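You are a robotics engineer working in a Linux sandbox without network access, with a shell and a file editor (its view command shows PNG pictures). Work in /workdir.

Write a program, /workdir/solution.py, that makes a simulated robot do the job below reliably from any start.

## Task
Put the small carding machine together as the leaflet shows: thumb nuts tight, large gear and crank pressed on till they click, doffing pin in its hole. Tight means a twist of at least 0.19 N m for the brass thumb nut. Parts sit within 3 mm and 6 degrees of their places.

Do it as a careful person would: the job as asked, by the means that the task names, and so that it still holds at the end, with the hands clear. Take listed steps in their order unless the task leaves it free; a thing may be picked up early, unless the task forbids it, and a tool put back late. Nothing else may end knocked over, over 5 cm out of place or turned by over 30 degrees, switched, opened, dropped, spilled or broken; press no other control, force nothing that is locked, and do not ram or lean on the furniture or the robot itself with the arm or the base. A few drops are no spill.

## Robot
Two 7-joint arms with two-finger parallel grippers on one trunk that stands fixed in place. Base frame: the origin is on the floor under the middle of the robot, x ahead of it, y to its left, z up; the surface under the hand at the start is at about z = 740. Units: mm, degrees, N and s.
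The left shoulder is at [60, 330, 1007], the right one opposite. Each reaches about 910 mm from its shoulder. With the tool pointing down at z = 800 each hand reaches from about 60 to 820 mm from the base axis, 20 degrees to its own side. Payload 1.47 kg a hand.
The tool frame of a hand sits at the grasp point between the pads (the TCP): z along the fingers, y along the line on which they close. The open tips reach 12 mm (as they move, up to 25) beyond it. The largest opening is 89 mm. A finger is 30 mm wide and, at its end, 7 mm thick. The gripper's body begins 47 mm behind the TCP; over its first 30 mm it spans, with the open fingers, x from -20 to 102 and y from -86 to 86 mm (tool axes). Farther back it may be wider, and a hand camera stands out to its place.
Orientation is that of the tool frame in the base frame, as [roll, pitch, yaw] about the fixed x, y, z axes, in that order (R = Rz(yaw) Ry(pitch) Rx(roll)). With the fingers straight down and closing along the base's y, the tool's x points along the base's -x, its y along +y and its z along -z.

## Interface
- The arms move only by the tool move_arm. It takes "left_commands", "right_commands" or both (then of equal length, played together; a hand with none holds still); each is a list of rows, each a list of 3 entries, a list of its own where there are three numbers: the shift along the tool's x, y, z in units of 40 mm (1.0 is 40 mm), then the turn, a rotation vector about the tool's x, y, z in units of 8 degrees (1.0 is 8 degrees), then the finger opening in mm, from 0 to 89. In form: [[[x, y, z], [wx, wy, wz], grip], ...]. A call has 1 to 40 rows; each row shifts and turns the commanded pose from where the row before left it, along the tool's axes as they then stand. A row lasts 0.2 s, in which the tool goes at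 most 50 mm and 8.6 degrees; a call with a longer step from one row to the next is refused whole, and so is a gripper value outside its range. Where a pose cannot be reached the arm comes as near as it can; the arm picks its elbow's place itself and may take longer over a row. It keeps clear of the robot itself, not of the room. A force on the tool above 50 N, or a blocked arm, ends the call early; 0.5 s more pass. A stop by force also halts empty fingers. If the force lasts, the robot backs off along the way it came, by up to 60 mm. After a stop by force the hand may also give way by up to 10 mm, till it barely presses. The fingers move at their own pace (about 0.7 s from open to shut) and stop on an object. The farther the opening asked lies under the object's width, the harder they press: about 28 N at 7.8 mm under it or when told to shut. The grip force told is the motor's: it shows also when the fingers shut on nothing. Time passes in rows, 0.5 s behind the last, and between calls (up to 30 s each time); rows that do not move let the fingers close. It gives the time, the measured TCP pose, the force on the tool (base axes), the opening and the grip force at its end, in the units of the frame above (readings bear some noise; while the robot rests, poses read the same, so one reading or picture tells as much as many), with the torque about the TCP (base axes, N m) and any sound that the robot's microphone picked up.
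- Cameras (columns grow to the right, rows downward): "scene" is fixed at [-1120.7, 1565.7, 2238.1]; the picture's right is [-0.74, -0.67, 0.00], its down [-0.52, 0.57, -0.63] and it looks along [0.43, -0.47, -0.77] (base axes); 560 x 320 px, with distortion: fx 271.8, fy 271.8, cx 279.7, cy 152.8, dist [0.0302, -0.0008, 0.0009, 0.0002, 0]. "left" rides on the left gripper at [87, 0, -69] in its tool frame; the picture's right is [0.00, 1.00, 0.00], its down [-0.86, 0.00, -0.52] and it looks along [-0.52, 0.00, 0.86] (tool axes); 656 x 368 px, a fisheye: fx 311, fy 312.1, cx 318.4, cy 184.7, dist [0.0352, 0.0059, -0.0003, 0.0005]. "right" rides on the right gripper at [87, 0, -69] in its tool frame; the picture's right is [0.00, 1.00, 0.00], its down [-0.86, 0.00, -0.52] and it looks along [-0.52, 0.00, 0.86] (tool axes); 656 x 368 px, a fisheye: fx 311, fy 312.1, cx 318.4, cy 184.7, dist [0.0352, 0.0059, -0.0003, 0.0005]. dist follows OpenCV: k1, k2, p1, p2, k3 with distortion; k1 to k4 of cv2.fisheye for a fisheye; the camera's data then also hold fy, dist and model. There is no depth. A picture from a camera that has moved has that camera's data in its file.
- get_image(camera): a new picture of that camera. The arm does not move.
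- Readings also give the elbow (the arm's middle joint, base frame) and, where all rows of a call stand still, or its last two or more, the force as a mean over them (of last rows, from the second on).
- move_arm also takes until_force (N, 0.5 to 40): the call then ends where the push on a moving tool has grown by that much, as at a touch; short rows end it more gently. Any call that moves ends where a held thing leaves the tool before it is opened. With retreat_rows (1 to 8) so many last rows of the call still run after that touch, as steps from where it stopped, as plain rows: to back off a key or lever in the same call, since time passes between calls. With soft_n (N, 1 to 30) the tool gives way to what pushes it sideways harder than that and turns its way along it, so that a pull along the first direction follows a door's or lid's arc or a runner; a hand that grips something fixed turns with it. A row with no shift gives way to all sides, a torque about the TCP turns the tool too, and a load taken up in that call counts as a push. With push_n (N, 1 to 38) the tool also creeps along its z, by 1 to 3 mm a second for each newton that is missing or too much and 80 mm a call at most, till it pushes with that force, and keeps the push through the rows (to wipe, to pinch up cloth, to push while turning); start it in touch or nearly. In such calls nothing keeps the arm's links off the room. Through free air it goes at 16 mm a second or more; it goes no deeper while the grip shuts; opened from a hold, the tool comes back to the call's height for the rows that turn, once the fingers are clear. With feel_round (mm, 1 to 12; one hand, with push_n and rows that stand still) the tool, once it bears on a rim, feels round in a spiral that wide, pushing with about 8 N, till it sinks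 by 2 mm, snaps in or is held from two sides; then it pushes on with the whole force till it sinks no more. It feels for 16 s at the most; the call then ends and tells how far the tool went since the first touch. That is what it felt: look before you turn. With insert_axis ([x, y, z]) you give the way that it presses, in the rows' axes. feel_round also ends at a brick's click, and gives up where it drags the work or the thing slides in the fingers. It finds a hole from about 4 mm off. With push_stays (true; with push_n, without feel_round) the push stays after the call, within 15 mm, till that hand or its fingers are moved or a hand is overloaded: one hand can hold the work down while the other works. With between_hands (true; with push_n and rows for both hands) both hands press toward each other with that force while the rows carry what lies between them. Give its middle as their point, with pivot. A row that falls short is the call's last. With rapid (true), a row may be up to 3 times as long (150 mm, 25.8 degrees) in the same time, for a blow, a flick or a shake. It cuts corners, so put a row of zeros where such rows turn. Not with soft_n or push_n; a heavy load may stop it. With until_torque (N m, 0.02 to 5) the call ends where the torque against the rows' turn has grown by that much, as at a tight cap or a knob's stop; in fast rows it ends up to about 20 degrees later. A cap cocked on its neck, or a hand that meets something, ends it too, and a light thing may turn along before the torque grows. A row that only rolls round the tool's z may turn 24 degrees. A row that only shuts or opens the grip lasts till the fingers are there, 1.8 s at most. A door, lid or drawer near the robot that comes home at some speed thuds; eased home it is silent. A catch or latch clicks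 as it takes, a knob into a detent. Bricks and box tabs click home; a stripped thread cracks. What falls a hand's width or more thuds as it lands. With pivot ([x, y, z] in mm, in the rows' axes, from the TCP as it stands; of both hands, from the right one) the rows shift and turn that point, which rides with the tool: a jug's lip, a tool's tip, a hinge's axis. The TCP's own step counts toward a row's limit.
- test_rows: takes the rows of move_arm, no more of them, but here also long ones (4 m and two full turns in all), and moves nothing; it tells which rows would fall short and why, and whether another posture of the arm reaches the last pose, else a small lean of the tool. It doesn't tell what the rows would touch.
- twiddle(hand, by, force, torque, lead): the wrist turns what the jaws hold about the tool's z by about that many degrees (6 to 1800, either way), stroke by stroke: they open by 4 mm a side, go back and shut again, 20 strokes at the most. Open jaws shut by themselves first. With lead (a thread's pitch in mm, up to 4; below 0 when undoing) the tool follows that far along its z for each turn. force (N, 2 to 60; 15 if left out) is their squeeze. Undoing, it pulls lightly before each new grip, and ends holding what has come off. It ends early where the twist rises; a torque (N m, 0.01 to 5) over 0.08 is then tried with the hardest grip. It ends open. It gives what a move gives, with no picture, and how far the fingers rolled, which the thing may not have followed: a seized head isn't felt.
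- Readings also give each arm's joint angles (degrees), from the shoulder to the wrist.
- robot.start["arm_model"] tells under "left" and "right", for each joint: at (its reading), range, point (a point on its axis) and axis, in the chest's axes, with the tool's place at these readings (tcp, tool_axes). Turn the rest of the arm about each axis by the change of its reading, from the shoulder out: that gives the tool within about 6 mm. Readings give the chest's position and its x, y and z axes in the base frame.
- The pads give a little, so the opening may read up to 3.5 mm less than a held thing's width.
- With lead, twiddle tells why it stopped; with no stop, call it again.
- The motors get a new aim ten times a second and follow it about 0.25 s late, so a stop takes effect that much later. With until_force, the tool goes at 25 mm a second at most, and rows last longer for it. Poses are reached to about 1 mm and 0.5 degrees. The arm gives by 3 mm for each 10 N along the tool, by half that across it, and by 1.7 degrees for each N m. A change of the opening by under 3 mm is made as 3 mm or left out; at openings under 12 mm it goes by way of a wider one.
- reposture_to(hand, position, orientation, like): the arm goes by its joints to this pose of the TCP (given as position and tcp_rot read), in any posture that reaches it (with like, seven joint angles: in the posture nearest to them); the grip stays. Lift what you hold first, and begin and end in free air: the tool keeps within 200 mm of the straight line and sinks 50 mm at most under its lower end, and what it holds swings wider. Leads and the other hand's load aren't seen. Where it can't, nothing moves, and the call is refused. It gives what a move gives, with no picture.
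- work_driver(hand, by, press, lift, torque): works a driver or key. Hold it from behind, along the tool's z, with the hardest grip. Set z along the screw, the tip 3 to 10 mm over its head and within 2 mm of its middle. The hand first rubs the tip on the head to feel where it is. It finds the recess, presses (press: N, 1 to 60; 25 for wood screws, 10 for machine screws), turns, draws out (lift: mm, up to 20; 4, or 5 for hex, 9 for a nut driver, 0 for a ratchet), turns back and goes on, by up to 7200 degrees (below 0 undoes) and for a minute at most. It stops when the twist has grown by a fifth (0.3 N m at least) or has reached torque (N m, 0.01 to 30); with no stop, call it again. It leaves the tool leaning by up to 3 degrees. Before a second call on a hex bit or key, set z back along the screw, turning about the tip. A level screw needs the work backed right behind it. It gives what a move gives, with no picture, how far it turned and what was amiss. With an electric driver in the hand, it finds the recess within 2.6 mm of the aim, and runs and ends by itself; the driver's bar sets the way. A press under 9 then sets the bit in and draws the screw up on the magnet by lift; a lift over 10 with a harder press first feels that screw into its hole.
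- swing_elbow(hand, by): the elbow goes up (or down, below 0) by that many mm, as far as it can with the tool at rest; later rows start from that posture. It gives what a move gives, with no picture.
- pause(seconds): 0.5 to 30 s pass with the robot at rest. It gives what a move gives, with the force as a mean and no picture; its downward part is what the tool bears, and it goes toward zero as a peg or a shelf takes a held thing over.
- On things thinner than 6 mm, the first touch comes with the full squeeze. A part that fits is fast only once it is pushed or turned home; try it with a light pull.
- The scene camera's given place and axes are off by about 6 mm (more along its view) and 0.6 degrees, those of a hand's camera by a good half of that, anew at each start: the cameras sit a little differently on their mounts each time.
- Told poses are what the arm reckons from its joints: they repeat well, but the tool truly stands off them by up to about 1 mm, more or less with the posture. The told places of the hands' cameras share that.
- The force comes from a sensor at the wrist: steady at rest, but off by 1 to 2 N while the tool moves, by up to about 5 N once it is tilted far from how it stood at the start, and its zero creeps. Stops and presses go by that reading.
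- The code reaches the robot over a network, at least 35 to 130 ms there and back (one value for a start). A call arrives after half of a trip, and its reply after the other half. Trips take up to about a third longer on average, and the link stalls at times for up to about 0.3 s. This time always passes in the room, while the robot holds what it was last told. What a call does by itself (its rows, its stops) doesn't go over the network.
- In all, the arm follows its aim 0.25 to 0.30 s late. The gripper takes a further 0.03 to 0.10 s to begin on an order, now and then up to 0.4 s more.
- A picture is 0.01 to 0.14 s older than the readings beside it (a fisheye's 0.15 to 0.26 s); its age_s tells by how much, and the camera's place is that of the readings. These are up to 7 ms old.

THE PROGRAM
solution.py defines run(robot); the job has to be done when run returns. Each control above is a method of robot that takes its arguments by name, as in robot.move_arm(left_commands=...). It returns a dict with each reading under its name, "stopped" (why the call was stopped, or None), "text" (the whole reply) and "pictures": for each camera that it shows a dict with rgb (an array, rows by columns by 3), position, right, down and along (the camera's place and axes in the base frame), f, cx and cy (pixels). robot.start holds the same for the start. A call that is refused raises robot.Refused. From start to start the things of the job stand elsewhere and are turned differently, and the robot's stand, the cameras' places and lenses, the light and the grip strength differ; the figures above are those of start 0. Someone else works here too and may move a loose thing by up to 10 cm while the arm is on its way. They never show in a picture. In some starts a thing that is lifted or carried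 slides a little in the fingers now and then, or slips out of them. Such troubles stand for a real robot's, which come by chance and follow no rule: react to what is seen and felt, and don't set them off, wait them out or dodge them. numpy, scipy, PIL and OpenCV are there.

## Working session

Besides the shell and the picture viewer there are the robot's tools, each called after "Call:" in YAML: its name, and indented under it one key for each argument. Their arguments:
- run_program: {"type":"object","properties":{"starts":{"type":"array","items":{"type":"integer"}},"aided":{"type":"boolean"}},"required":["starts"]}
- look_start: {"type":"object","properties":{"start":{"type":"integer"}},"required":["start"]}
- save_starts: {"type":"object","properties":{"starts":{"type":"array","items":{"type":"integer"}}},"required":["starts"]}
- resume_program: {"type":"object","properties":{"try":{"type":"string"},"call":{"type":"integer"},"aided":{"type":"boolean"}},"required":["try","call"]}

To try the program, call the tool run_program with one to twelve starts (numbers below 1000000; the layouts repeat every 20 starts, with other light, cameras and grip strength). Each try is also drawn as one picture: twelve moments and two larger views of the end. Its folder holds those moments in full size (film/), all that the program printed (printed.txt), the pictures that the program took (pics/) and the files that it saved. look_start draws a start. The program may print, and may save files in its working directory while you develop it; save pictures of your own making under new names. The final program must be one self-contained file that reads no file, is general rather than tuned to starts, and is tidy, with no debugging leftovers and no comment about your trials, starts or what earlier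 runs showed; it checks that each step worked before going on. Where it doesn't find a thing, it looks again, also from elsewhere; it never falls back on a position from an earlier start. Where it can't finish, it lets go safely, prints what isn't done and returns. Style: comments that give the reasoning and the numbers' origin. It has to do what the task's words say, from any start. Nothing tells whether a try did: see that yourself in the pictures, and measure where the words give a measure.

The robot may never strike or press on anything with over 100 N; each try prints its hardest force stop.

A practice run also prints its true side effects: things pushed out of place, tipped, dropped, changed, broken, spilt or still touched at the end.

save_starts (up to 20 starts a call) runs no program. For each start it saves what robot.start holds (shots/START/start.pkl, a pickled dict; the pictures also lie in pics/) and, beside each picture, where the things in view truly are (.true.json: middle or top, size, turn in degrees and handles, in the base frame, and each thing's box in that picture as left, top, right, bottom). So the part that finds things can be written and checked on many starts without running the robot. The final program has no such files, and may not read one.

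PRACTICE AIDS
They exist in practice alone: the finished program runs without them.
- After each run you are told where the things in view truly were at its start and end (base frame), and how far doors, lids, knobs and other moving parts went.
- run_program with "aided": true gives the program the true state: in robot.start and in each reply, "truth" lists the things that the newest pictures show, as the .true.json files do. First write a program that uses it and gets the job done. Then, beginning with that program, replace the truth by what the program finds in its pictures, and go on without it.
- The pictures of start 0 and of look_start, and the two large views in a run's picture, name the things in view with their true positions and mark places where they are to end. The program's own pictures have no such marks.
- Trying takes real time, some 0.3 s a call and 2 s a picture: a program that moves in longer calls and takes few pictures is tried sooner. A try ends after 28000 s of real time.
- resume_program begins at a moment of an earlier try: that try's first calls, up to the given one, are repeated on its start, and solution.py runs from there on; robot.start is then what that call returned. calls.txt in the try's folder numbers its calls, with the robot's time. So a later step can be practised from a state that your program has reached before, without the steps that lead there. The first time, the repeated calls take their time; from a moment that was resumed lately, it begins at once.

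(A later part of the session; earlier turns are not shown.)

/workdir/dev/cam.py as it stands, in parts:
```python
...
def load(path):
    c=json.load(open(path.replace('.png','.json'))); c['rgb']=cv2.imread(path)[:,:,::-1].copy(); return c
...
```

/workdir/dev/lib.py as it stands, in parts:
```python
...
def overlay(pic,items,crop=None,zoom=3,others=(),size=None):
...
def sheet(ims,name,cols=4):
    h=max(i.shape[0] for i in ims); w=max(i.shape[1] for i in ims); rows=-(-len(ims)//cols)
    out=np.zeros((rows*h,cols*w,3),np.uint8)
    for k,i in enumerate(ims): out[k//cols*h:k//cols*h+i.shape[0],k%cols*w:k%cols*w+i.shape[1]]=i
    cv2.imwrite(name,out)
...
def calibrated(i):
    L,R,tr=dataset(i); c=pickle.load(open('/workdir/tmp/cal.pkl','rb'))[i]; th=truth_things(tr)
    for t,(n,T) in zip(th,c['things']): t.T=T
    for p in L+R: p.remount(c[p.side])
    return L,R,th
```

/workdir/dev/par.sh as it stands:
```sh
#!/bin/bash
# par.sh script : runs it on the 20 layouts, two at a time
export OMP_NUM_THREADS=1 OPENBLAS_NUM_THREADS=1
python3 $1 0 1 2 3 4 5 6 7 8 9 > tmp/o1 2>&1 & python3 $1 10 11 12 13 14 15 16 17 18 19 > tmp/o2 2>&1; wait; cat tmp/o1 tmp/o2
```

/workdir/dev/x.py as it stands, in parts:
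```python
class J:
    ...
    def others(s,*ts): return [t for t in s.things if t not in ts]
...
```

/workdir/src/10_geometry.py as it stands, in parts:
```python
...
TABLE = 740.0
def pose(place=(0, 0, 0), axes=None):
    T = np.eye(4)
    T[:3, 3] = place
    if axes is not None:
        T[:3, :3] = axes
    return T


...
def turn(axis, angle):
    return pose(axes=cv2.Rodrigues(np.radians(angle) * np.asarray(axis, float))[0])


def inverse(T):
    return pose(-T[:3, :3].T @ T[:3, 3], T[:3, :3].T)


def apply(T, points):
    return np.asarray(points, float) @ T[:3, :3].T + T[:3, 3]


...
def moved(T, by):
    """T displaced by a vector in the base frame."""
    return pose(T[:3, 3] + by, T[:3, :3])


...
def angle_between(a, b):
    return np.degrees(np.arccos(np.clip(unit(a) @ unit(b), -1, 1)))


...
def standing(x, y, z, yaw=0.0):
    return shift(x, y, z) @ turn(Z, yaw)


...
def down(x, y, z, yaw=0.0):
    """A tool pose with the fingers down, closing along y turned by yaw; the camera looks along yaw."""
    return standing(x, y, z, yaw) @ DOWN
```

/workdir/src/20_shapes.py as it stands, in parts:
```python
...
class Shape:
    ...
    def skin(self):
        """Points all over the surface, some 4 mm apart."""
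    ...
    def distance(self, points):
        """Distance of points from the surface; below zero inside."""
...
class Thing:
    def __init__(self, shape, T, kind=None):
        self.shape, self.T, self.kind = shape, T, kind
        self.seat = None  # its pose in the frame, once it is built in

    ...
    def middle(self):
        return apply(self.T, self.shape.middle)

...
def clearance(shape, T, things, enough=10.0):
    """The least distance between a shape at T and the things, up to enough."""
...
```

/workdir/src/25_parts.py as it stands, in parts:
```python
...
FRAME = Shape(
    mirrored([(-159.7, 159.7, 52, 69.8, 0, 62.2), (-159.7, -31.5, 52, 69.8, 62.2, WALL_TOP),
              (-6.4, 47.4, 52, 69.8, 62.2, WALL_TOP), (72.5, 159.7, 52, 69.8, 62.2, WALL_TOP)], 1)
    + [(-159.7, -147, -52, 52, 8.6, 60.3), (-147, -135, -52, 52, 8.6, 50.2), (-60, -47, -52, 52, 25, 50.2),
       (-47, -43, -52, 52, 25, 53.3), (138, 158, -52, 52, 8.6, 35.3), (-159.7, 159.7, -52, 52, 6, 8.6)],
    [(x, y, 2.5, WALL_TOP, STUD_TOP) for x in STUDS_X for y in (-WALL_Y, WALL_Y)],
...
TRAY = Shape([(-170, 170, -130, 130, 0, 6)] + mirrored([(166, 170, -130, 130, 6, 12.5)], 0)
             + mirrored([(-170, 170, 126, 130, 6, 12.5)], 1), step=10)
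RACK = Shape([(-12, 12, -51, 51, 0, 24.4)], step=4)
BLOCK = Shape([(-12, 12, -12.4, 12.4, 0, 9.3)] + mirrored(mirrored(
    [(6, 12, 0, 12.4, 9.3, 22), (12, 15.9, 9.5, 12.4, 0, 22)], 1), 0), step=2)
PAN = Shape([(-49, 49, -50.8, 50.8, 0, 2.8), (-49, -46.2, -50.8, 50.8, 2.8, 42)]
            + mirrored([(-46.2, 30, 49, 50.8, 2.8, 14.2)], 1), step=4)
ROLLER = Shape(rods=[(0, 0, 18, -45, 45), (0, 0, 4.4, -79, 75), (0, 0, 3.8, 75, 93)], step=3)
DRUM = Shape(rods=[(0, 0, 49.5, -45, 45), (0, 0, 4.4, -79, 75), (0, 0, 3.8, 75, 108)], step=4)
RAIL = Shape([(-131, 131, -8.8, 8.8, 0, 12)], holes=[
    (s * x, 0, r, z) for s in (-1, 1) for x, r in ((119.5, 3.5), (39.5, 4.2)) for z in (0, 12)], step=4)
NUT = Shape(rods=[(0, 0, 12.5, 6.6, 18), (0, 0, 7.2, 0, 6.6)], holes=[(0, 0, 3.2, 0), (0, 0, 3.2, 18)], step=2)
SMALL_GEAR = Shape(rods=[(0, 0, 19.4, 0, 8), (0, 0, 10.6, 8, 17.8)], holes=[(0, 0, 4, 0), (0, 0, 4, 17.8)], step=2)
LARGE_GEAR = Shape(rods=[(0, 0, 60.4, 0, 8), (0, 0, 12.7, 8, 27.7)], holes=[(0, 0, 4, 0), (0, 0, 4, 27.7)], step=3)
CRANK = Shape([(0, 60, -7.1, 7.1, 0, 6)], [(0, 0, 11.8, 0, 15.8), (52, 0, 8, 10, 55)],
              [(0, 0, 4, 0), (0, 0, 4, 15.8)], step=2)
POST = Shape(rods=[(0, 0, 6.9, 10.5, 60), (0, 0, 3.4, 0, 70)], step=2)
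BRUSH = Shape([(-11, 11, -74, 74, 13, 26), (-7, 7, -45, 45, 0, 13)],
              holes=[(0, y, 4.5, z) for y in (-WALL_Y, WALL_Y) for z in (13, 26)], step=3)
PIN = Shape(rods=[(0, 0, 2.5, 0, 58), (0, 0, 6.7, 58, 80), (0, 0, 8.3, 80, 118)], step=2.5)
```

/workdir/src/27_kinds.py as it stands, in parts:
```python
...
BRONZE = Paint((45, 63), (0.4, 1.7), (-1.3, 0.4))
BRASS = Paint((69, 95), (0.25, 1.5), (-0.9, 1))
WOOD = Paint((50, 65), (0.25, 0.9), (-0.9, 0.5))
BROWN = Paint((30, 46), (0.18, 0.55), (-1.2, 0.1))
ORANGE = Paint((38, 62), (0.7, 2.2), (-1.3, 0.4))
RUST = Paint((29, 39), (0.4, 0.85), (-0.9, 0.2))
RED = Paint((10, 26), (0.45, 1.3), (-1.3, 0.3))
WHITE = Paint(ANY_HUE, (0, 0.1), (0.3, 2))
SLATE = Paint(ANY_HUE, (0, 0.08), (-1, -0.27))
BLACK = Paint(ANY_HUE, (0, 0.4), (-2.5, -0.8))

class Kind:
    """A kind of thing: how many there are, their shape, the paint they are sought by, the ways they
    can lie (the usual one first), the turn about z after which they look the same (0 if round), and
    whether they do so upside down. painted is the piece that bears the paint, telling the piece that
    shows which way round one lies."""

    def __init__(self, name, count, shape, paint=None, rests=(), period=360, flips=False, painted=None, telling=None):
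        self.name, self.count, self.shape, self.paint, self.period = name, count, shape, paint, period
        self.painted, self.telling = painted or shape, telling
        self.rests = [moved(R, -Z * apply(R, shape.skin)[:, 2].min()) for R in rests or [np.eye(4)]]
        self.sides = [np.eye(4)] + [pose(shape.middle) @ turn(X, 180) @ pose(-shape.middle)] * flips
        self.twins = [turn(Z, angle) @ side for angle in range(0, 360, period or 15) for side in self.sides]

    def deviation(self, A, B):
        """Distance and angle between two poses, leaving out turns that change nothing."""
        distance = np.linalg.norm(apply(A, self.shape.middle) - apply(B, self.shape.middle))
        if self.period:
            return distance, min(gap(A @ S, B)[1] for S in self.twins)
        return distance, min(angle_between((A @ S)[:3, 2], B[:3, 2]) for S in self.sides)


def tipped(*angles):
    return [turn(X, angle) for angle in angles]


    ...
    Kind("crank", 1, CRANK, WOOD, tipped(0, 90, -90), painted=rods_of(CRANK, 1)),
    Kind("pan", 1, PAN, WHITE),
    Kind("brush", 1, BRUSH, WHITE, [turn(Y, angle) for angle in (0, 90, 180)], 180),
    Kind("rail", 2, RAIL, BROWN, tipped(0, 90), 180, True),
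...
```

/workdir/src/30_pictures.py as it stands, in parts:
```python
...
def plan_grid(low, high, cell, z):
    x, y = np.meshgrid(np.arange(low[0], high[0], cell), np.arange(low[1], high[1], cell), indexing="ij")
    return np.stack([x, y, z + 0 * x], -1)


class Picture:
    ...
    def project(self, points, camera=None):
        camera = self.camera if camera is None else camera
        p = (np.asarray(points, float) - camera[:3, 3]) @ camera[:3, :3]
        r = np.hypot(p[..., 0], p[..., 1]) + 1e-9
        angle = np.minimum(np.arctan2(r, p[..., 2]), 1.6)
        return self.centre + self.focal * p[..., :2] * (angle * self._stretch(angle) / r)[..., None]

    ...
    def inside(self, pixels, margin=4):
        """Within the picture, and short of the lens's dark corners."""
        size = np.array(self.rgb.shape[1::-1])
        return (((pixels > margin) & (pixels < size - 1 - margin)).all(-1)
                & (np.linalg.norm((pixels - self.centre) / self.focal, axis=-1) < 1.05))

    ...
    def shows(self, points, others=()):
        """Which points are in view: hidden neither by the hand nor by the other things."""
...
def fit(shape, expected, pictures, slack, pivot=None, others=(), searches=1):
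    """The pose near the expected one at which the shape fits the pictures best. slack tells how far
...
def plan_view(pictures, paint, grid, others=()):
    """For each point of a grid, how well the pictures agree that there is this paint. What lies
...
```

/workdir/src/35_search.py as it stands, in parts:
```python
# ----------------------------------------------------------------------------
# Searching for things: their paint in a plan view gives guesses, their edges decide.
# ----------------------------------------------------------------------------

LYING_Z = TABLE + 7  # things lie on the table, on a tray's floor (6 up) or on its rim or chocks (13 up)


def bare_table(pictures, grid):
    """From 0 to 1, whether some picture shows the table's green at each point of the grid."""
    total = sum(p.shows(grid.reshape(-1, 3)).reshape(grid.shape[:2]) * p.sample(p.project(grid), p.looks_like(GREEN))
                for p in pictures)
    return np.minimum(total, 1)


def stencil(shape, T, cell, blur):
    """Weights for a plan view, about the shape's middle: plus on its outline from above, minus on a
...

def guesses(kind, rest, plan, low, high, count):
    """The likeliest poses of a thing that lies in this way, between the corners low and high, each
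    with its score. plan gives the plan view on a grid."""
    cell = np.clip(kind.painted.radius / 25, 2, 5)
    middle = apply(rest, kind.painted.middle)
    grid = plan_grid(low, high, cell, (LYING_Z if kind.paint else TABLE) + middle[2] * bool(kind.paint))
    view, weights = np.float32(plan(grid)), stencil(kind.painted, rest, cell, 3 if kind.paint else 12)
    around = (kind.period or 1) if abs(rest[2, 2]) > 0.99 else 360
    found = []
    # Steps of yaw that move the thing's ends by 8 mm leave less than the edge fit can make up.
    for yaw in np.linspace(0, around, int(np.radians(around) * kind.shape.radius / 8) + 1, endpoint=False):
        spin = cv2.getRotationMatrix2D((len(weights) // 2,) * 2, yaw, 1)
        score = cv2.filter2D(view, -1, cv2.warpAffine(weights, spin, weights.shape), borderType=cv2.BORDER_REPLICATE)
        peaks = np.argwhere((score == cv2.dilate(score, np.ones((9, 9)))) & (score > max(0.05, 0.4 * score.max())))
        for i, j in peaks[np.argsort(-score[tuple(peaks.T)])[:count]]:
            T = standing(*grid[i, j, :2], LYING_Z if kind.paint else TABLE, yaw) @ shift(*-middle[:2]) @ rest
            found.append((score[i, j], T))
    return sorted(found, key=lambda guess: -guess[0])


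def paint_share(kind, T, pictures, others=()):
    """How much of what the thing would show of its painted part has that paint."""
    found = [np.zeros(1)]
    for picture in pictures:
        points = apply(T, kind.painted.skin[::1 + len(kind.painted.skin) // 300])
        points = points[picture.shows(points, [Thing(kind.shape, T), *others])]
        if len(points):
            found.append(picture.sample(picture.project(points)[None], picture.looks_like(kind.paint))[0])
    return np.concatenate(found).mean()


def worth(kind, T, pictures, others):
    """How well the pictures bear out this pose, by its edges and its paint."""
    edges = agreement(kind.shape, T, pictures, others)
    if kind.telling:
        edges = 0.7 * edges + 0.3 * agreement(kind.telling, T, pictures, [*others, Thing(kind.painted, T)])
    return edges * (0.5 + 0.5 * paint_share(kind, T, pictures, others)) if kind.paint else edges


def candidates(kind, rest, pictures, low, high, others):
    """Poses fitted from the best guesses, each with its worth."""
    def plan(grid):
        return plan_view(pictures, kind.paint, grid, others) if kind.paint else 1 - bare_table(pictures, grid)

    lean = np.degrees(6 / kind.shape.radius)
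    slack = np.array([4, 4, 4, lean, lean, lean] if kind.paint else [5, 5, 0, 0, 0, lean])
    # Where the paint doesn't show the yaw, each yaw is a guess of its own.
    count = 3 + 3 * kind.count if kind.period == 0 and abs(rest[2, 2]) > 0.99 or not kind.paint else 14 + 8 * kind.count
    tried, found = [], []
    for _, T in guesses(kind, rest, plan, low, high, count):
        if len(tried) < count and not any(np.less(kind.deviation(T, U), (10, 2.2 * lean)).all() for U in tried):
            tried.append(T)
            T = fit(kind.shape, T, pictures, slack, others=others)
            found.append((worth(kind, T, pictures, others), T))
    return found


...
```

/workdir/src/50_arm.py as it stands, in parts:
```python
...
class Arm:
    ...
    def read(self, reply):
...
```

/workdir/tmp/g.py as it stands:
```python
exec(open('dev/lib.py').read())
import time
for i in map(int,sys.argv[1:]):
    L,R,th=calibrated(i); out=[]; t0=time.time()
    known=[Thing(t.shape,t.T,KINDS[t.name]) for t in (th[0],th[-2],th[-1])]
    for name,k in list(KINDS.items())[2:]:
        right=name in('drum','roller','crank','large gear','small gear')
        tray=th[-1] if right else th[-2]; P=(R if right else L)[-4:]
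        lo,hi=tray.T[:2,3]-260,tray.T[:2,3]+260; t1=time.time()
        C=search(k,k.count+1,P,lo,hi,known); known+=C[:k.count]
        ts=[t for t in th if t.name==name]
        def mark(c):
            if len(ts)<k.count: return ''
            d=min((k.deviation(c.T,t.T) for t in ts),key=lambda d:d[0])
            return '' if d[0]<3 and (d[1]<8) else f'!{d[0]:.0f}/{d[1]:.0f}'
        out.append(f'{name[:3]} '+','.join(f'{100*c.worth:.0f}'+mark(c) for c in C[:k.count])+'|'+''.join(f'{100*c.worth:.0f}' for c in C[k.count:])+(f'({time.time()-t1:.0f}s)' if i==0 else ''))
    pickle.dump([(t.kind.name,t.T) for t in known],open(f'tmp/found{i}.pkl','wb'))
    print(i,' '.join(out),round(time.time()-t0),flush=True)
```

View /workdir/tmp/a.png

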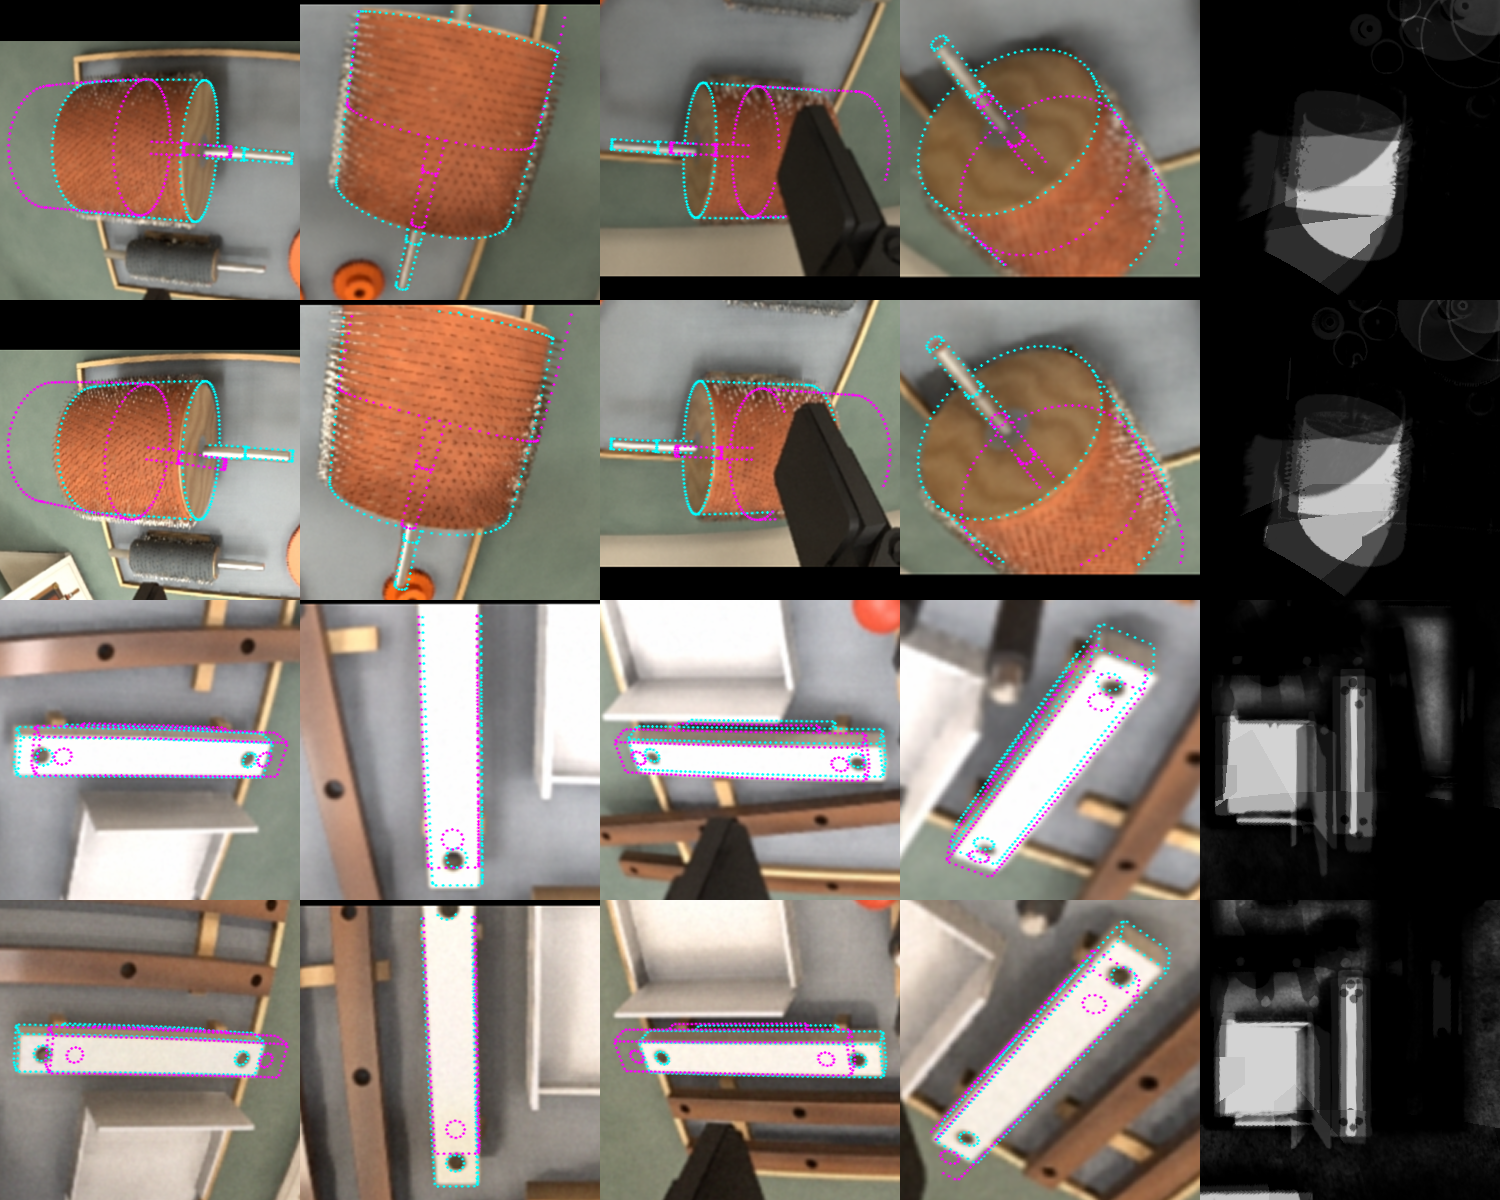

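```bash
cd /workdir && python3 - <<'E'
s=open('src/35_search.py').read()
a=s.index('def guesses'); b=s.index('def paint_share')
s=s[:a]+'''def guesses(kind, rest, pictures, low, high, others):
    """Likely poses of a thing that lies in this way between the corners low and high, the best first."""
    cell = np.clip(kind.painted.radius / 25, 2, 5)
    if kind.paint:
        # Upper faces are lit and show the paint best.
        heights = apply(rest, kind.painted.skin)[:, 2]
        floor, grid = LYING_Z, plan_grid(low, high, cell, LYING_Z + 0.75 * heights.max() + 0.25 * heights.min())
        view = plan_view(pictures, kind.paint, grid, others)
    else:
        floor, grid = TABLE, plan_grid(low, high, cell, TABLE)
        view = 1 - bare_table(pictures, grid)
    view, weights = np.float32(view), stencil(kind.painted, rest, cell, 3 if kind.paint else 12)
    centred = moved(rest, -apply(rest, kind.painted.middle) * (1, 1, 0))
    around = (kind.period or 1) if abs(rest[2, 2]) > 0.99 else 360
    found = []
    # Steps of yaw that move the thing's ends by 8 mm leave less than the edge fit can make up.
    for yaw in np.linspace(0, around, int(np.radians(around) * kind.shape.radius / 8) + 1, endpoint=False):
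        spin = cv2.getRotationMatrix2D((len(weights) // 2,) * 2, yaw, 1)
        score = cv2.filter2D(view, -1, cv2.warpAffine(weights, spin, weights.shape), borderType=cv2.BORDER_REPLICATE)
        peaks = np.argwhere((score == cv2.dilate(score, np.ones((9, 9)))) & (score > max(0.05, 0.4 * score.max())))
        found += [(score[i, j], *grid[i, j, :2], floor, yaw) for i, j in peaks]
    return (standing(*guess[1:]) @ centred for guess in sorted(found, reverse=True))


def best_views(pictures, point, others, count):
    """The pictures that show a point from nearest."""
    seeing = [p for p in pictures if p.inside(p.project(point), 15) and p.shows(point[None], others)[0]]
    return sorted(seeing, key=lambda p: np.linalg.norm(p.eye - point))[:count]


'''+s[b:]
a=s.index('def candidates')
s=s[:a]+'''def settle(kind, T, pictures, others):
    """Fit a thing from a rough guess: paint tells least along a thing's length, and a turn may
    move its ends by some 6 mm. Trays and the frame stand flat on the table."""
    size = kind.shape.high - kind.shape.low
    turns = np.minimum(np.degrees(12 / np.sqrt(size @ size - size ** 2)), 15)
    slack = np.r_[3 + 0.06 * size, turns] if kind.paint else np.r_[5, 5, 0, 0, 0, turns[2]]
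    return fit(kind.shape, T, pictures, slack, T @ pose(kind.shape.middle), others)


def candidates(kind, rest, pictures, low, high, others):
    """Things fitted from the best guesses, each with its worth."""
    # Each yaw is a guess of its own, so only round things that stand upright get by with few.
    count = 2 + 2 * kind.count if not kind.paint or not kind.period and abs(rest[2, 2]) > 0.99 else 10 + 7 * kind.count
    tried, found = [], []
    for T in guesses(kind, rest, pictures, low, high, others):
        if any(np.less(kind.deviation(T, U), (10, np.degrees(13 / kind.shape.radius))).all() for U in tried):
            continue
        tried.append(T)
        views = best_views(pictures, apply(T, kind.shape.middle), (), 4 if kind.paint else 6)
        T = settle(kind, T, views, others)
        # What one picture alone shows may be any other thing at another depth.
        found.append(Thing(kind.shape, T, kind, worth(kind, T, views, others) * min(1, 0.3 + 0.35 * len(views))))
        if len(tried) == count:
            break
    return found


def search(kind, count, pictures, low, high, others):
    """So many things of a kind, as far as there are any between the corners low and high: those
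    that the pictures bear out best and that lie neither in each other nor in the others."""
    def preference(thing):
        # A plain underside matches the outline as well as the top does, so it has to win clearly.
        return thing.worth * (1.15 if angle_between(thing.T[2, :3], kind.rests[0][2, :3]) < 60 else 1)

    pool, solid = [], [thing for thing in others if thing.kind.name != "rack"]
    for rest in kind.rests:
        pool += candidates(kind, rest, pictures, low, high, others)
        found = []
        for thing in sorted(pool, key=preference, reverse=True):
            if (len(found) < count and clearance(kind.shape, thing.T, solid + found, 0) > -3
                    and all(np.linalg.norm((thing.middle - other.middle)[:2]) > 12 for other in found)):
                found.append(thing)
        if len(found) == count and all(thing.worth > SURE for thing in found):
            break
    return found
'''
s=s.replace("or chocks (13 up)\n","or chocks (13 up)\nSURE = 0.52  # a worth that wrong poses don't reach\n")
open('src/35_search.py','w').write(s)
s=open('src/20_shapes.py').read()
s=s.replace('''    def __init__(self, shape, T, kind=None):
        self.shape, self.T, self.kind = shape, T, kind
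''','''    def __init__(self, shape, T, kind=None, worth=0.0):
        self.shape, self.T, self.kind = shape, T, kind
        self.worth = worth  # how well the pictures bore it out
''')
open('src/20_shapes.py','w').write(s)
s=open('src/27_kinds.py').read()
s=s.replace('Kind("pan", 1, PAN, WHITE)','Kind("pan", 1, PAN, WHITE, painted=Shape(PAN.boxes[:1]))').replace("(0, 90, 180)], 180)","(0, 90, 180)], 180, painted=Shape(BRUSH.boxes[:1]))")
open('src/27_kinds.py','w').write(s)
E
sed -i 's/P=(R if right else L)\[-4:\]/P=(R if right else L)/; s/C=search(k,k.count+1,P/C=search(k,k.count,P/; s/+.|.+..\.join(f.{100\*c.worth:.0f}. for c in C\[k.count:\])//' tmp/g.py; grep -n out.append tmp/g.py; timeout 570 dev/par.sh tmp/g.py
```

```text
16:        out.append(f'{name[:3]} '+','.join(f'{100*c.worth:.0f}'+mark(c) for c in C[:k.count])+(f'({time.time()-t1:.0f}s)' if i==0 else ''))
0 dru 46!3/0(2s) lar 66(1s) sma 60(1s) rol 41(2s) cra 61(2s) pan 58(2s) bru 59(2s) rai 57,54(2s) rac 55(2s) pin 47(2s) pos 58!150/89,39!12/2(3s) nut 71,67,62,62(1s) blo 62,55,53,50(13s) 35
1 dru 41 lar 65 sma 57 rol 38 cra 52 pan 61 bru 65 rai 63,61 rac 59 pin 53 pos 68!146/87,56!101/89 nut 75,70,69,66 blo 67,59,57,55 28
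2 dru 47 lar 66 sma 63 rol 39 cra 63 pan 61 bru 63 rai 62,57 rac 58 pin 49 pos 50!10/0,48!10/1 nut 72,72,68,64 blo 67,59,58,58 26
3 dru 47 lar 65 sma 64 rol 42!3/1 cra 64 pan 56 bru 57 rai 54,39!10/53 rac 49 pin 47 pos 44!11/2,39!12/2 nut 69,63,58,57 blo 54,51,50,50 39
4 dru 43 lar 59 sma 58 rol 40 cra 58 pan 62 bru 66 rai 60,60 rac 54 pin 51 pos 49!11/0,43!11/0 nut 69,68,65,63 blo 57,57,53,51 33
5 dru 45 lar 70 sma 63 rol 42 cra 57 pan 67 bru 65 rai 65,62 rac 55 pin 51 pos 47!11/0,45!11/1 nut 74,71,69,60 blo 57,57,57,53 32
6 dru 45 lar 53 sma 62 rol 44 cra 56 pan 64 bru 65 rai 63,62 rac 55 pin 50 pos 48!13/1,53!102/90 nut 74,71,70,49 blo 65,58,57,53 34
7 dru 47 lar 61 sma 62 rol 45 cra 63 pan 58 bru 65 rai 61,59 rac 56 pin 49 pos 42!15/0,42!11/1 nut 73,71,66,58 blo 65,61,59,55 25
8 dru 47 lar 71 sma 68 rol 47 cra 63 pan 66 bru 67 rai 64,64 rac 57 pin 53 pos 67!163/90,51!10/0 nut 73,72,66,60 blo 66,63,56,55 28
9 dru 45!3/0 lar 58 sma 60 rol 42!3/0 cra 30 pan 59 bru 62 rai 63,62 rac 58 pin 51 pos 47!13/0,47!14/1 nut 74,68,67,60 blo 67,60,60,58 34
10 dru 38 lar 71 sma 66 rol 42 cra 50 pan 63 bru 66 rai 67,60 rac 58 pin 51 pos 48!11/0,43!10/1 nut 69,61,61,58 blo 63,54,54,49 42
11 dru 43 lar 68 sma 66 rol 40 cra 58 pan 65 bru 65 rai 68!2/24,61 rac 55 pin 50 pos 48!10/1,44!14/1 nut 65,63,62,60 blo 61,55,54,51 38
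12 dru 43 lar 67 sma 62 rol 42 cra 63 pan 63 bru 64 rai 63,62 rac 53 pin 46 pos 55!237/90,47!10/0 nut 66,61,60,58 blo 59,52,52,50 41
13 dru 46 lar 66 sma 65 rol 40 cra 32 pan 62 bru 63 rai 61,60 rac 58 pin 51 pos 50!11/0,49!10/1 nut 67,63,62,52 blo 65,60,57,56 31
14 dru 41 lar 70 sma 62 rol 42 cra 30 pan 60 bru 60 rai 56,54 rac 61 pin 48 pos 41!10/0,37!14/1 nut 70,67,60 blo 61,54,53,52 37
15 dru 44 lar 64 sma 63 rol 42 cra 60 pan 62 bru 68 rai 64,63 rac 61 pin 52 pos 54!152/90,45!14/1 nut 73,66,59,52 blo 63,59,57,57 27
16 dru 42 lar 65 sma 65 rol 42 cra 62 pan 66 bru 67 rai 63,62 rac 57 pin 52 pos 67!136/87,47!10/1 nut 69,63,62,54 blo 65,62,57,57 25
17 dru 45 lar 69 sma 63 rol 43 cra 63 pan 61 bru 65 rai 66!1/14,63 rac 62 pin 52 pos 44!15/0,42!15/1 nut 72,71,64,58 blo 65,57,55,55 28
18 dru 44 lar 63 sma 62 rol 47 cra 34 pan 69 bru 69 rai 63,62 rac 56 pin 49 pos 46!11/1,46!11/1 nut 70,63,61,58 blo 60,56,55,53 32
19 dru 44 lar 68 sma 64 rol 44 cra 59 pan 66 bru 67 rai 68,64 rac 61 pin 52 pos 52!10/0,48!15/0 nut 69,66,66,61 blo 63,60,57,55 25
```

```bash
cd /workdir && cat > tmp/v.py <<'E'
exec(open('dev/lib.py').read())
ims=[]
for i,name in ((14,'post'),(8,'post'),(3,'rail'),(11,'rail')):
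    L,R,th=calibrated(i); k=KINDS[name]; P=(R if name=='drum' else L)[-4:]
    Ts=[T for n,T in pickle.load(open(f'tmp/found{i}.pkl','rb')) if n==name]; ts=[t for t in th if t.name==name]
    print([(t.middle,t.tilt,round(worth(k,t.T,P,[]),2),round(worth(k,fit(k.shape,t.T,P,np.ones(6)),P,[]),2)) for t in ts],[apply(T,k.shape.middle) for T in Ts])
    T=Ts[i==3]; t=min(ts,key=lambda t:k.deviation(t.T,T)[0])
    for p in P: ims.append(overlay(p,[(k.shape,t.T),(k.shape,T)],size=370))
sheet(ims,'tmp/a.png',4)
E
python3 tmp/v.py
```

```text
[(array([472., 280., 795.]), 0, np.float64(0.42), np.float64(0.47)), (array([472., 244., 795.]), 0, np.float64(0.4), np.float64(0.47))] [array([472.2 , 279.51, 784.73]), array([472.36, 243.72, 781.46])]
[(array([434., 350., 795.]), 0, np.float64(0.48), np.float64(0.57)), (array([434., 314., 795.]), 0, np.float64(0.41), np.float64(0.54))] [array([522.59, 481.34, 757.34]), array([434.28, 350.62, 784.98])]
[(array([534., 455., 746.]), 0, np.float64(0.29), np.float64(0.46)), (array([528., 386., 758.]), 3, np.float64(0.26), np.float64(0.54))] [array([526.89, 387.48, 760.25]), array([540.84, 460.17, 751.56])]
[(array([503., 500., 758.]), 25, np.float64(0.25), np.float64(0.36)), (array([512., 425., 759.]), 0, np.float64(0.46), np.float64(0.61))] [array([502.31, 498.33, 757.79]), array([511.57, 424.  , 759.97])]
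```

View /workdir/tmp/a.png

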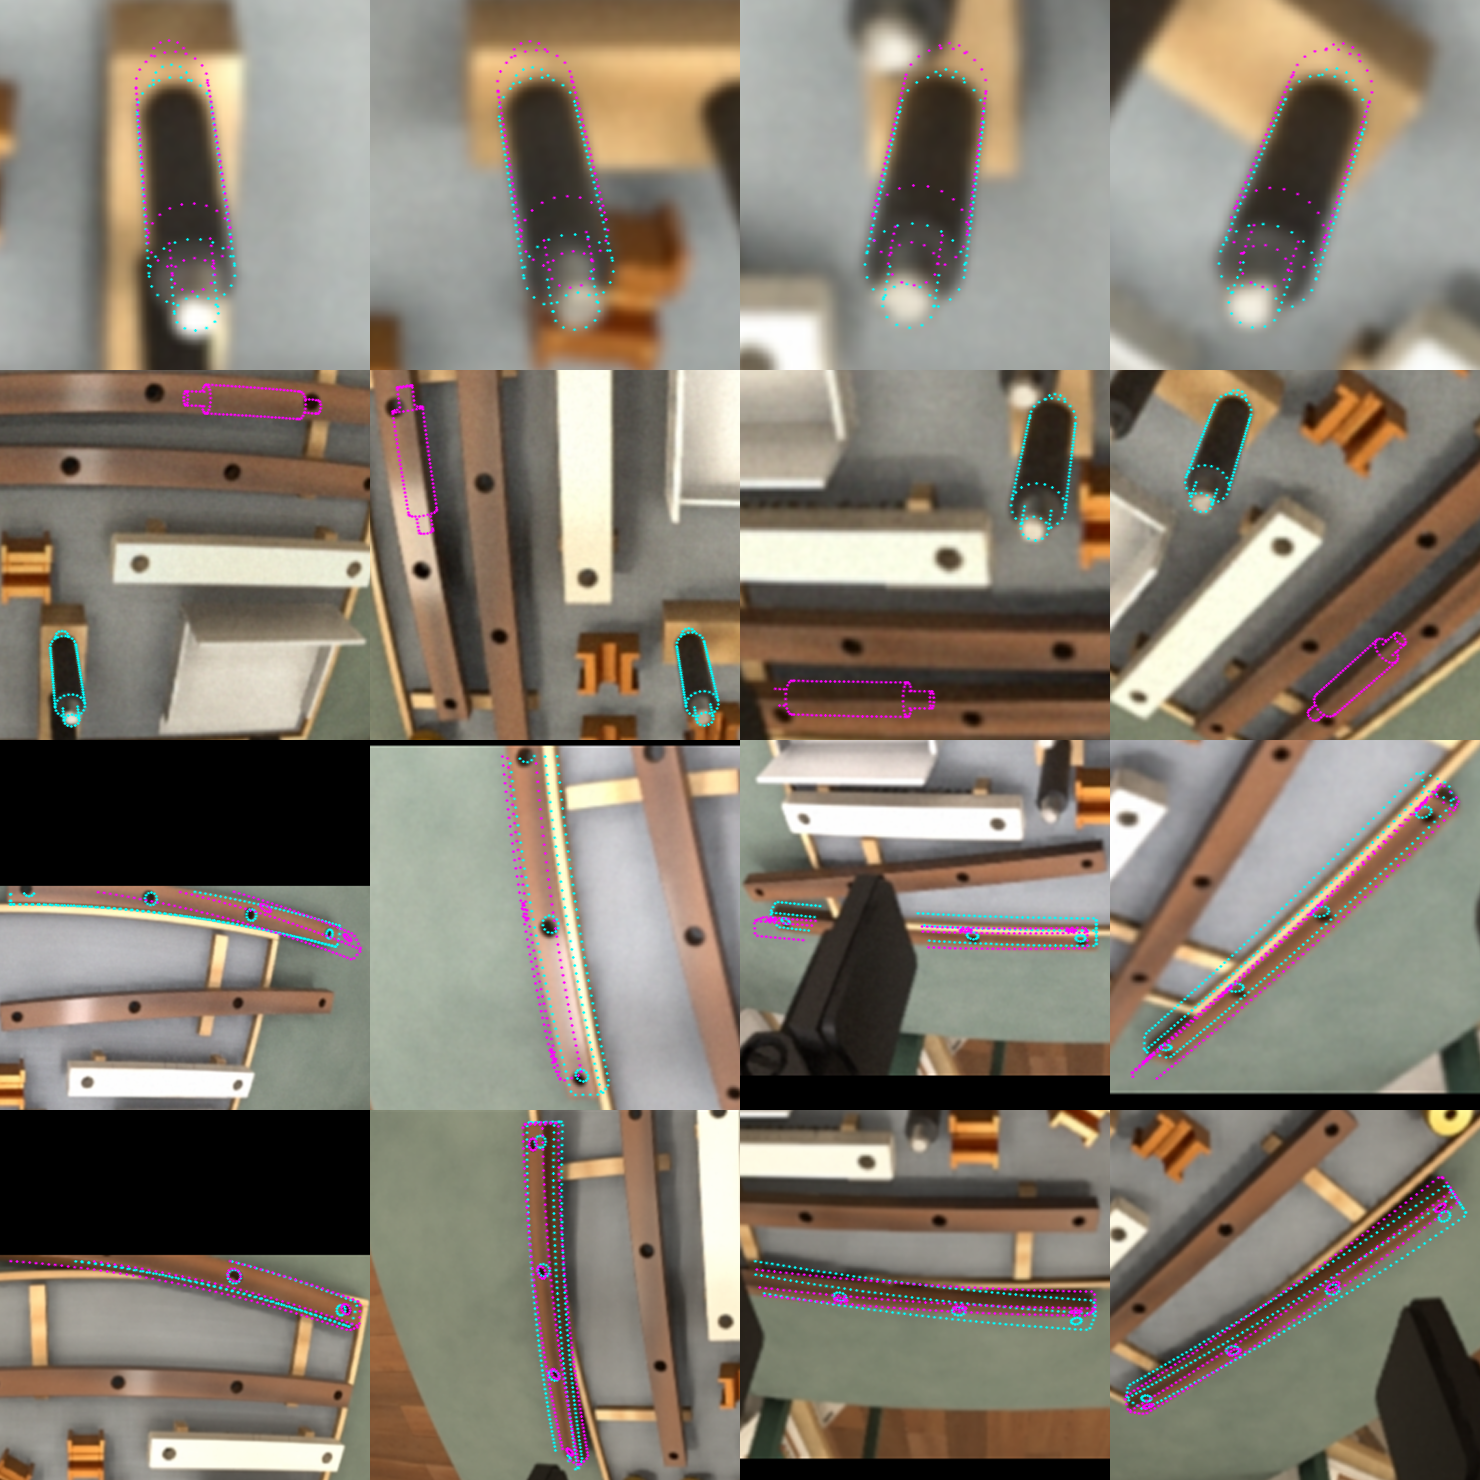

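```bash
cd /workdir && python3 - <<'E'
s=open('src/35_search.py').read()
a=s.index('def guesses'); b=s.index('def best_views')
s=s[:a]+'''def guesses(kind, rest, pictures, low, high, others):
    """Likely poses of a thing that lies in this way between the corners low and high, the best first."""
    cell = np.clip(kind.painted.radius / 25, 2, 5)
    weights = stencil(kind.painted, rest, cell, 3 if kind.paint else 12)
    heights = apply(rest, kind.painted.skin)[:, 2]
    around = (kind.period or 1) if abs(rest[2, 2]) > 0.99 else 360
    found = []
    for floor in TABLE + np.array(kind.floors):
        if kind.paint:  # upper faces are lit and show the paint best
            grid = plan_grid(low, high, cell, floor + 0.75 * heights.max() + 0.25 * heights.min())
            view = np.float32(plan_view(pictures, kind.paint, grid, others))
        else:
            grid = plan_grid(low, high, cell, floor)
            view = np.float32(1 - bare_table(pictures, grid))
        # Steps of yaw that move the thing's ends by 8 mm leave less than the edge fit can make up.
        for yaw in np.linspace(0, around, int(np.radians(around) * kind.shape.radius / 8) + 1, endpoint=False):
            spin = cv2.getRotationMatrix2D((len(weights) // 2,) * 2, yaw, 1)
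            score = cv2.filter2D(view, -1, cv2.warpAffine(weights, spin, weights.shape), borderType=cv2.BORDER_REPLICATE)
            peaks = (score == cv2.dilate(score, np.ones((9, 9)))) & (score > max(0.05, 0.4 * score.max()))
            found += [(value, x, y, floor, yaw) for value, (x, y, _) in zip(score[peaks], grid[peaks])]
    centred = moved(rest, -apply(rest, kind.painted.middle) * (1, 1, 0))
    return (standing(*guess[1:]) @ centred for guess in sorted(found, reverse=True))


'''+s[b:]
a=s.index('def candidates')
s=s[:a]+'''def candidates(kind, rest, pictures, low, high, others):
    """Things fitted from the best guesses, each with its worth."""
    tried = []
    for T in guesses(kind, rest, pictures, low, high, others):
        if not any(np.less(kind.deviation(T, U), (10, np.degrees(13 / kind.shape.radius))).all() for U in tried):
            tried.append(T)
            views = best_views(pictures, apply(T, kind.shape.middle), (), 4 if kind.paint else 6)
            T = settle(kind, T, views, others)
            # What one picture alone shows may be any other thing at another depth.
            yield Thing(kind.shape, T, kind, worth(kind, T, views, others) * min(1, 0.3 + 0.35 * len(views)))


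def overlaps(thing, other):
    return (clearance(thing.shape, thing.T, [other], 0) < -3
            or np.mean(other.shape.distance(apply(inverse(other.T) @ thing.T, thing.shape.skin[::5])) < 1) > 0.45)


def search(kind, count, pictures, low, high, others):
    """So many things of a kind, as far as there are any between the corners low and high: those
    that the pictures bear out best and that lie neither in each other nor in the others."""
    def preference(thing):
        # A plain underside matches the outline as well as the top does, so it has to win clearly.
        return thing.worth * (1.15 if angle_between(thing.T[2, :3], kind.rests[0][2, :3]) < 60 else 1)

    pool, found = [], []
    for rest in kind.rests:
        for tries, new in enumerate(itertools.islice(candidates(kind, rest, pictures, low, high, others), 28 + 4 * count)):
            if not any(overlaps(new, other) for other in others):
                pool.append(new)
            found = []
            for thing in sorted(pool, key=preference, reverse=True):
                if len(found) < count and all(np.linalg.norm((thing.middle - other.middle)[:2]) > 12
                                              and not overlaps(thing, other) for other in found):
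                    found.append(thing)
            if tries > 2 + count and len(found) == count and all(thing.worth > kind.sure for thing in found):
                return found
    return found
'''
s=s.replace("LYING_Z = TABLE + 7  # things lie on the table, on a tray's floor (6 up) or on its rim or chocks (13 up)\nSURE = 0.52  # a worth that wrong poses don't reach\n\n","")
s=s.replace("# ----------------------------------------------------------------------------\n\n\ndef bare_table","# ----------------------------------------------------------------------------\n\ndef bare_table")
open('src/35_search.py','w').write(s)
s=open('src/27_kinds.py').read()
a=s.index('class Kind'); b=s.index('    def deviation')
s=s[:a]+'''class Kind:
    """A kind of thing. count: how many there are; sure: a worth in pictures that wrong poses don't
    reach; paint: what it is sought by, and painted the piece that bears it; telling: the piece that
    shows which way round it lies; rests: the ways it can lie, the usual one first; floors: the heights
    it can lie at (table, a tray's floor, its rim or chocks); period: the turn about z after which it
    looks the same (0 if round); flips: whether it does so upside down."""

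    def __init__(self, name, count, shape, sure, paint=None, painted=None, telling=None, rests=(),
                 floors=(0, 6, 13), period=360, flips=False):
        self.name, self.count, self.shape, self.sure, self.floors, self.period = name, count, shape, sure, floors, period
        self.paint, self.painted, self.telling = paint, painted or shape, telling
        self.rests = [moved(R, -Z * apply(R, shape.skin)[:, 2].min()) for R in rests or [np.eye(4)]]
        self.sides = [np.eye(4)] + [pose(shape.middle) @ turn(X, 180) @ pose(-shape.middle)] * flips
        self.twins = [turn(Z, angle) @ side for angle in range(0, 360, period or 15) for side in self.sides]

'''+s[b:]
a=s.index('def tipped')
s=s[:a]+'''def tipped(axis, *angles):
    return [turn(axis, angle) for angle in angles]


def rod(radius, z0, z1, x=0):
    return Shape(rods=[(x, 0, radius, z0, z1)], step=1.5)


KINDS = {kind.name: kind for kind in [
    Kind("tray", 2, TRAY, 0.42, floors=[0], period=180),
    Kind("frame", 1, FRAME, 0.5, floors=[0]),
    Kind("drum", 1, DRUM, 0.42, RUST, rod(49.5, -45, 45), rod(3.8, 82, 108), tipped(X, 90), [8], 0),
    Kind("large gear", 1, LARGE_GEAR, 0.5, ORANGE, rests=tipped(X, 0, 155), period=0),
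    Kind("small gear", 1, SMALL_GEAR, 0.55, ORANGE, rests=tipped(X, 0, 180, 132, 25), period=0),
    Kind("roller", 1, ROLLER, 0.42, SLATE, rod(18, -45, 45), rod(3.8, 81, 93), tipped(X, 90), [8], 0),
    Kind("crank", 1, CRANK, 0.5, WOOD, rod(8, 10, 55, 52), rests=tipped(X, 0, 90, -90), floors=[4]),
    Kind("pan", 1, PAN, 0.5, WHITE, Shape(PAN.boxes[:1])),
    Kind("brush", 1, BRUSH, 0.55, WHITE, Shape(BRUSH.boxes[:1]), rests=tipped(Y, 0, 90, 180), period=180),
    Kind("rail", 2, RAIL, 0.53, BROWN, rests=tipped(X, 0, 25, 90), period=180, flips=True),
    Kind("rack", 1, RACK, 0.52, WOOD, floors=[6], period=180),
    Kind("pin", 1, PIN, 0.42, RED, rod(7.5, 58, 118), rests=tipped(X, 0, 90), floors=[5], period=0),
    Kind("post", 2, POST, 0.45, BLACK, rod(6.9, 10.5, 60), rests=tipped(X, 0, 90), floors=[20, 3], period=0, flips=True),
    Kind("nut", 4, NUT, 0.57, BRASS, rests=tipped(X, 0, 25, 50, 90, 180), floors=[0, 6], period=0),
    Kind("block", 4, BLOCK, 0.49, BRONZE, rests=tipped(X, 0, 90, 180) + tipped(Y, 90), floors=[0, 6], period=180)]}
'''
open('src/27_kinds.py','w').write(s)
E
sed -i "s/d\[1\]<8)/d[1]<8 or d[0]<3 and any(t.tilt>8 for t in ts))/" tmp/g.py
timeout 570 dev/par.sh tmp/g.py
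```

```text
0 dru 46(1s) lar 66(3s) sma 60(4s) rol 41(4s) cra 60(2s) pan 58(2s) bru 59(2s) rai 55,54(5s) rac 55(1s) pin 43(2s) pos 48,47(2s) nut 71,67,63,62(5s) blo 61,55,53,51(3s) 36
1 dru 41 lar 65 sma 57 rol 38 cra 51 pan 59 bru 65 rai 63,61 rac 60 pin 48 pos 55,51 nut 74,70,69,66 blo 67,59,58,55 38
2 dru 46 lar 66 sma 64 rol 38 cra 63 pan 61 bru 63 rai 62,57 rac 59 pin 45 pos 57,56 nut 72,72,68,64 blo 67,60,58,57 33
3 dru 47 lar 66 sma 64 rol 41 cra 64 pan 55 bru 58 rai 54,46!12/1 rac 48 pin 44 pos 50,44 nut 69,63,60,58 blo 53,52,50,50 50
4 dru 43 lar 59 sma 58 rol 36 cra 58 pan 61 bru 65 rai 60,59 rac 54 pin 47 pos 54,51 nut 69,68,65,63 blo 57,57,54,52 38
5 dru 44 lar 70 sma 65 rol 43 cra 56 pan 64 bru 66 rai 65,62 rac 55 pin 48 pos 56,54 nut 73,71,70,57 blo 58,57,57,54 47
6 dru 46 lar 53 sma 63 rol 44 cra 54 pan 63 bru 65 rai 63,61 rac 55 pin 46 pos 58,53 nut 75,71,70,65 blo 65,58,57,57 37
7 dru 47 lar 61 sma 62 rol 44 cra 62 pan 58 bru 65 rai 61,58 rac 56 pin 44 pos 52,50 nut 73,72,66,58 blo 65,62,60,55 30
8 dru 48 lar 71 sma 68 rol 47 cra 62 pan 66 bru 67 rai 64,63 rac 57 pin 49 pos 59,56 nut 72,72,66,60 blo 66,62,57,56 39
9 dru 40 lar 57 sma 60 rol 42!3/1 cra 53 pan 60 bru 62 rai 63,62 rac 59 pin 47 pos 62,61 nut 74,68,67,58 blo 65,60,59,59 39
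10 dru 39 lar 71 sma 64 rol 42 cra 49 pan 63 bru 66 rai 67,60 rac 58 pin 48 pos 55,52 nut 69,62,61,57 blo 63,54,58!1/179,50 54
11 dru 44 lar 68 sma 66 rol 39 cra 58 pan 65 bru 65 rai 69,61 rac 55 pin 45 pos 55,54 nut 66,63,62,60 blo 61,55,54,50 41
12 dru 42 lar 67 sma 63 rol 41 cra 63 pan 62 bru 65 rai 63,62 rac 53 pin 44 pos 54,46 nut 66,65,63,58 blo 59,53,52,50 41
13 dru 44 lar 66 sma 65 rol 40 cra 63 pan 62 bru 63 rai 61,60 rac 56 pin 49 pos 57,54 nut 70,64,62,57 blo 65,60,58,56 43
14 dru 42 lar 70 sma 63 rol 42 cra 63 pan 58 bru 60 rai 56,54 rac 60 pin 44 pos 48,48 nut 70,67,65 blo 60,54,53,53 48
15 dru 45 lar 64 sma 64 rol 41 cra 60 pan 62 bru 68 rai 65,63 rac 60 pin 48 pos 57,53 nut 73,71,68,65 blo 63,59,57,57 44
16 dru 44 lar 65 sma 65 rol 42 cra 62 pan 65 bru 67 rai 63,62 rac 57 pin 48 pos 57,55 nut 70,63,62,55 blo 65,62,59,57 42
17 dru 44 lar 69 sma 63 rol 42 cra 63 pan 61 bru 65 rai 66,63 rac 61 pin 48 pos 56,55 nut 72,71,66,63 blo 65,56,56,56 33
18 dru 46 lar 62 sma 62 rol 44 cra 21 pan 64 bru 69 rai 63,62 rac 56 pin 45 pos 52,51 nut 69,63,62,61 blo 60,57,54,53 46
19 dru 44 lar 69 sma 64 rol 44 cra 59 pan 66 bru 66 rai 67,64 rac 61 pin 49 pos 60,58 nut 69,67,66,63 blo 63,59,57,57 43
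```

```bash
cd /workdir && cat > tmp/v.py <<'E'
exec(open('dev/lib.py').read())
ims=[]
L,R,th=calibrated(14); F=pickle.load(open('tmp/found14.pkl','rb'))
for p in (L[2],L[5],L[7],L[9]): ims.append(overlay(p,[(NUT,T) for n,T in F if n=='nut'],crop=(0,0,656,368),zoom=1))
L,R,th=calibrated(18); F=pickle.load(open('tmp/found18.pkl','rb'))
for p in R[-4:]: ims.append(overlay(p,[(CRANK,T) for n,T in F if n=='crank'],crop=(0,0,656,368),zoom=1))
grid=plan_grid(th[-1].middle[:2]-184,th[-1].middle[:2]+184,1,744+44)
ims.append(cv2.cvtColor(np.uint8(np.clip(plan_view(R,WOOD,grid),0,1)*255),cv2.COLOR_GRAY2BGR))
sheet(ims,'tmp/a.png',3)
E
python3 tmp/v.py
```

```text
Traceback (most recent call last):
  File "/workdir/tmp/v.py", line 4, in <module>
    for p in (L[2],L[5],L[7],L[9]): ims.append(overlay(p,[(NUT,T) for n,T in F if n=='nut'],crop=(0,0,656,368),zoom=1))
                                               ~~~~~~~^^^^^^^^^^^^^^^^^^^^^^^^^^^^^^^^^^^^^^^^^^^^^^^^^^^^^^^^^^^^^^^^
  File "<string>", line 15, in overlay
cv2.error: OpenCV(4.12.0) /io/opencv/modules/imgproc/src/imgwarp.cpp:2729: error: (-215:Assertion failed) (M0.type() == CV_32F || M0.type() == CV_64F) && M0.rows == 2 && M0.cols == 3 in function 'warpAffine'
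```

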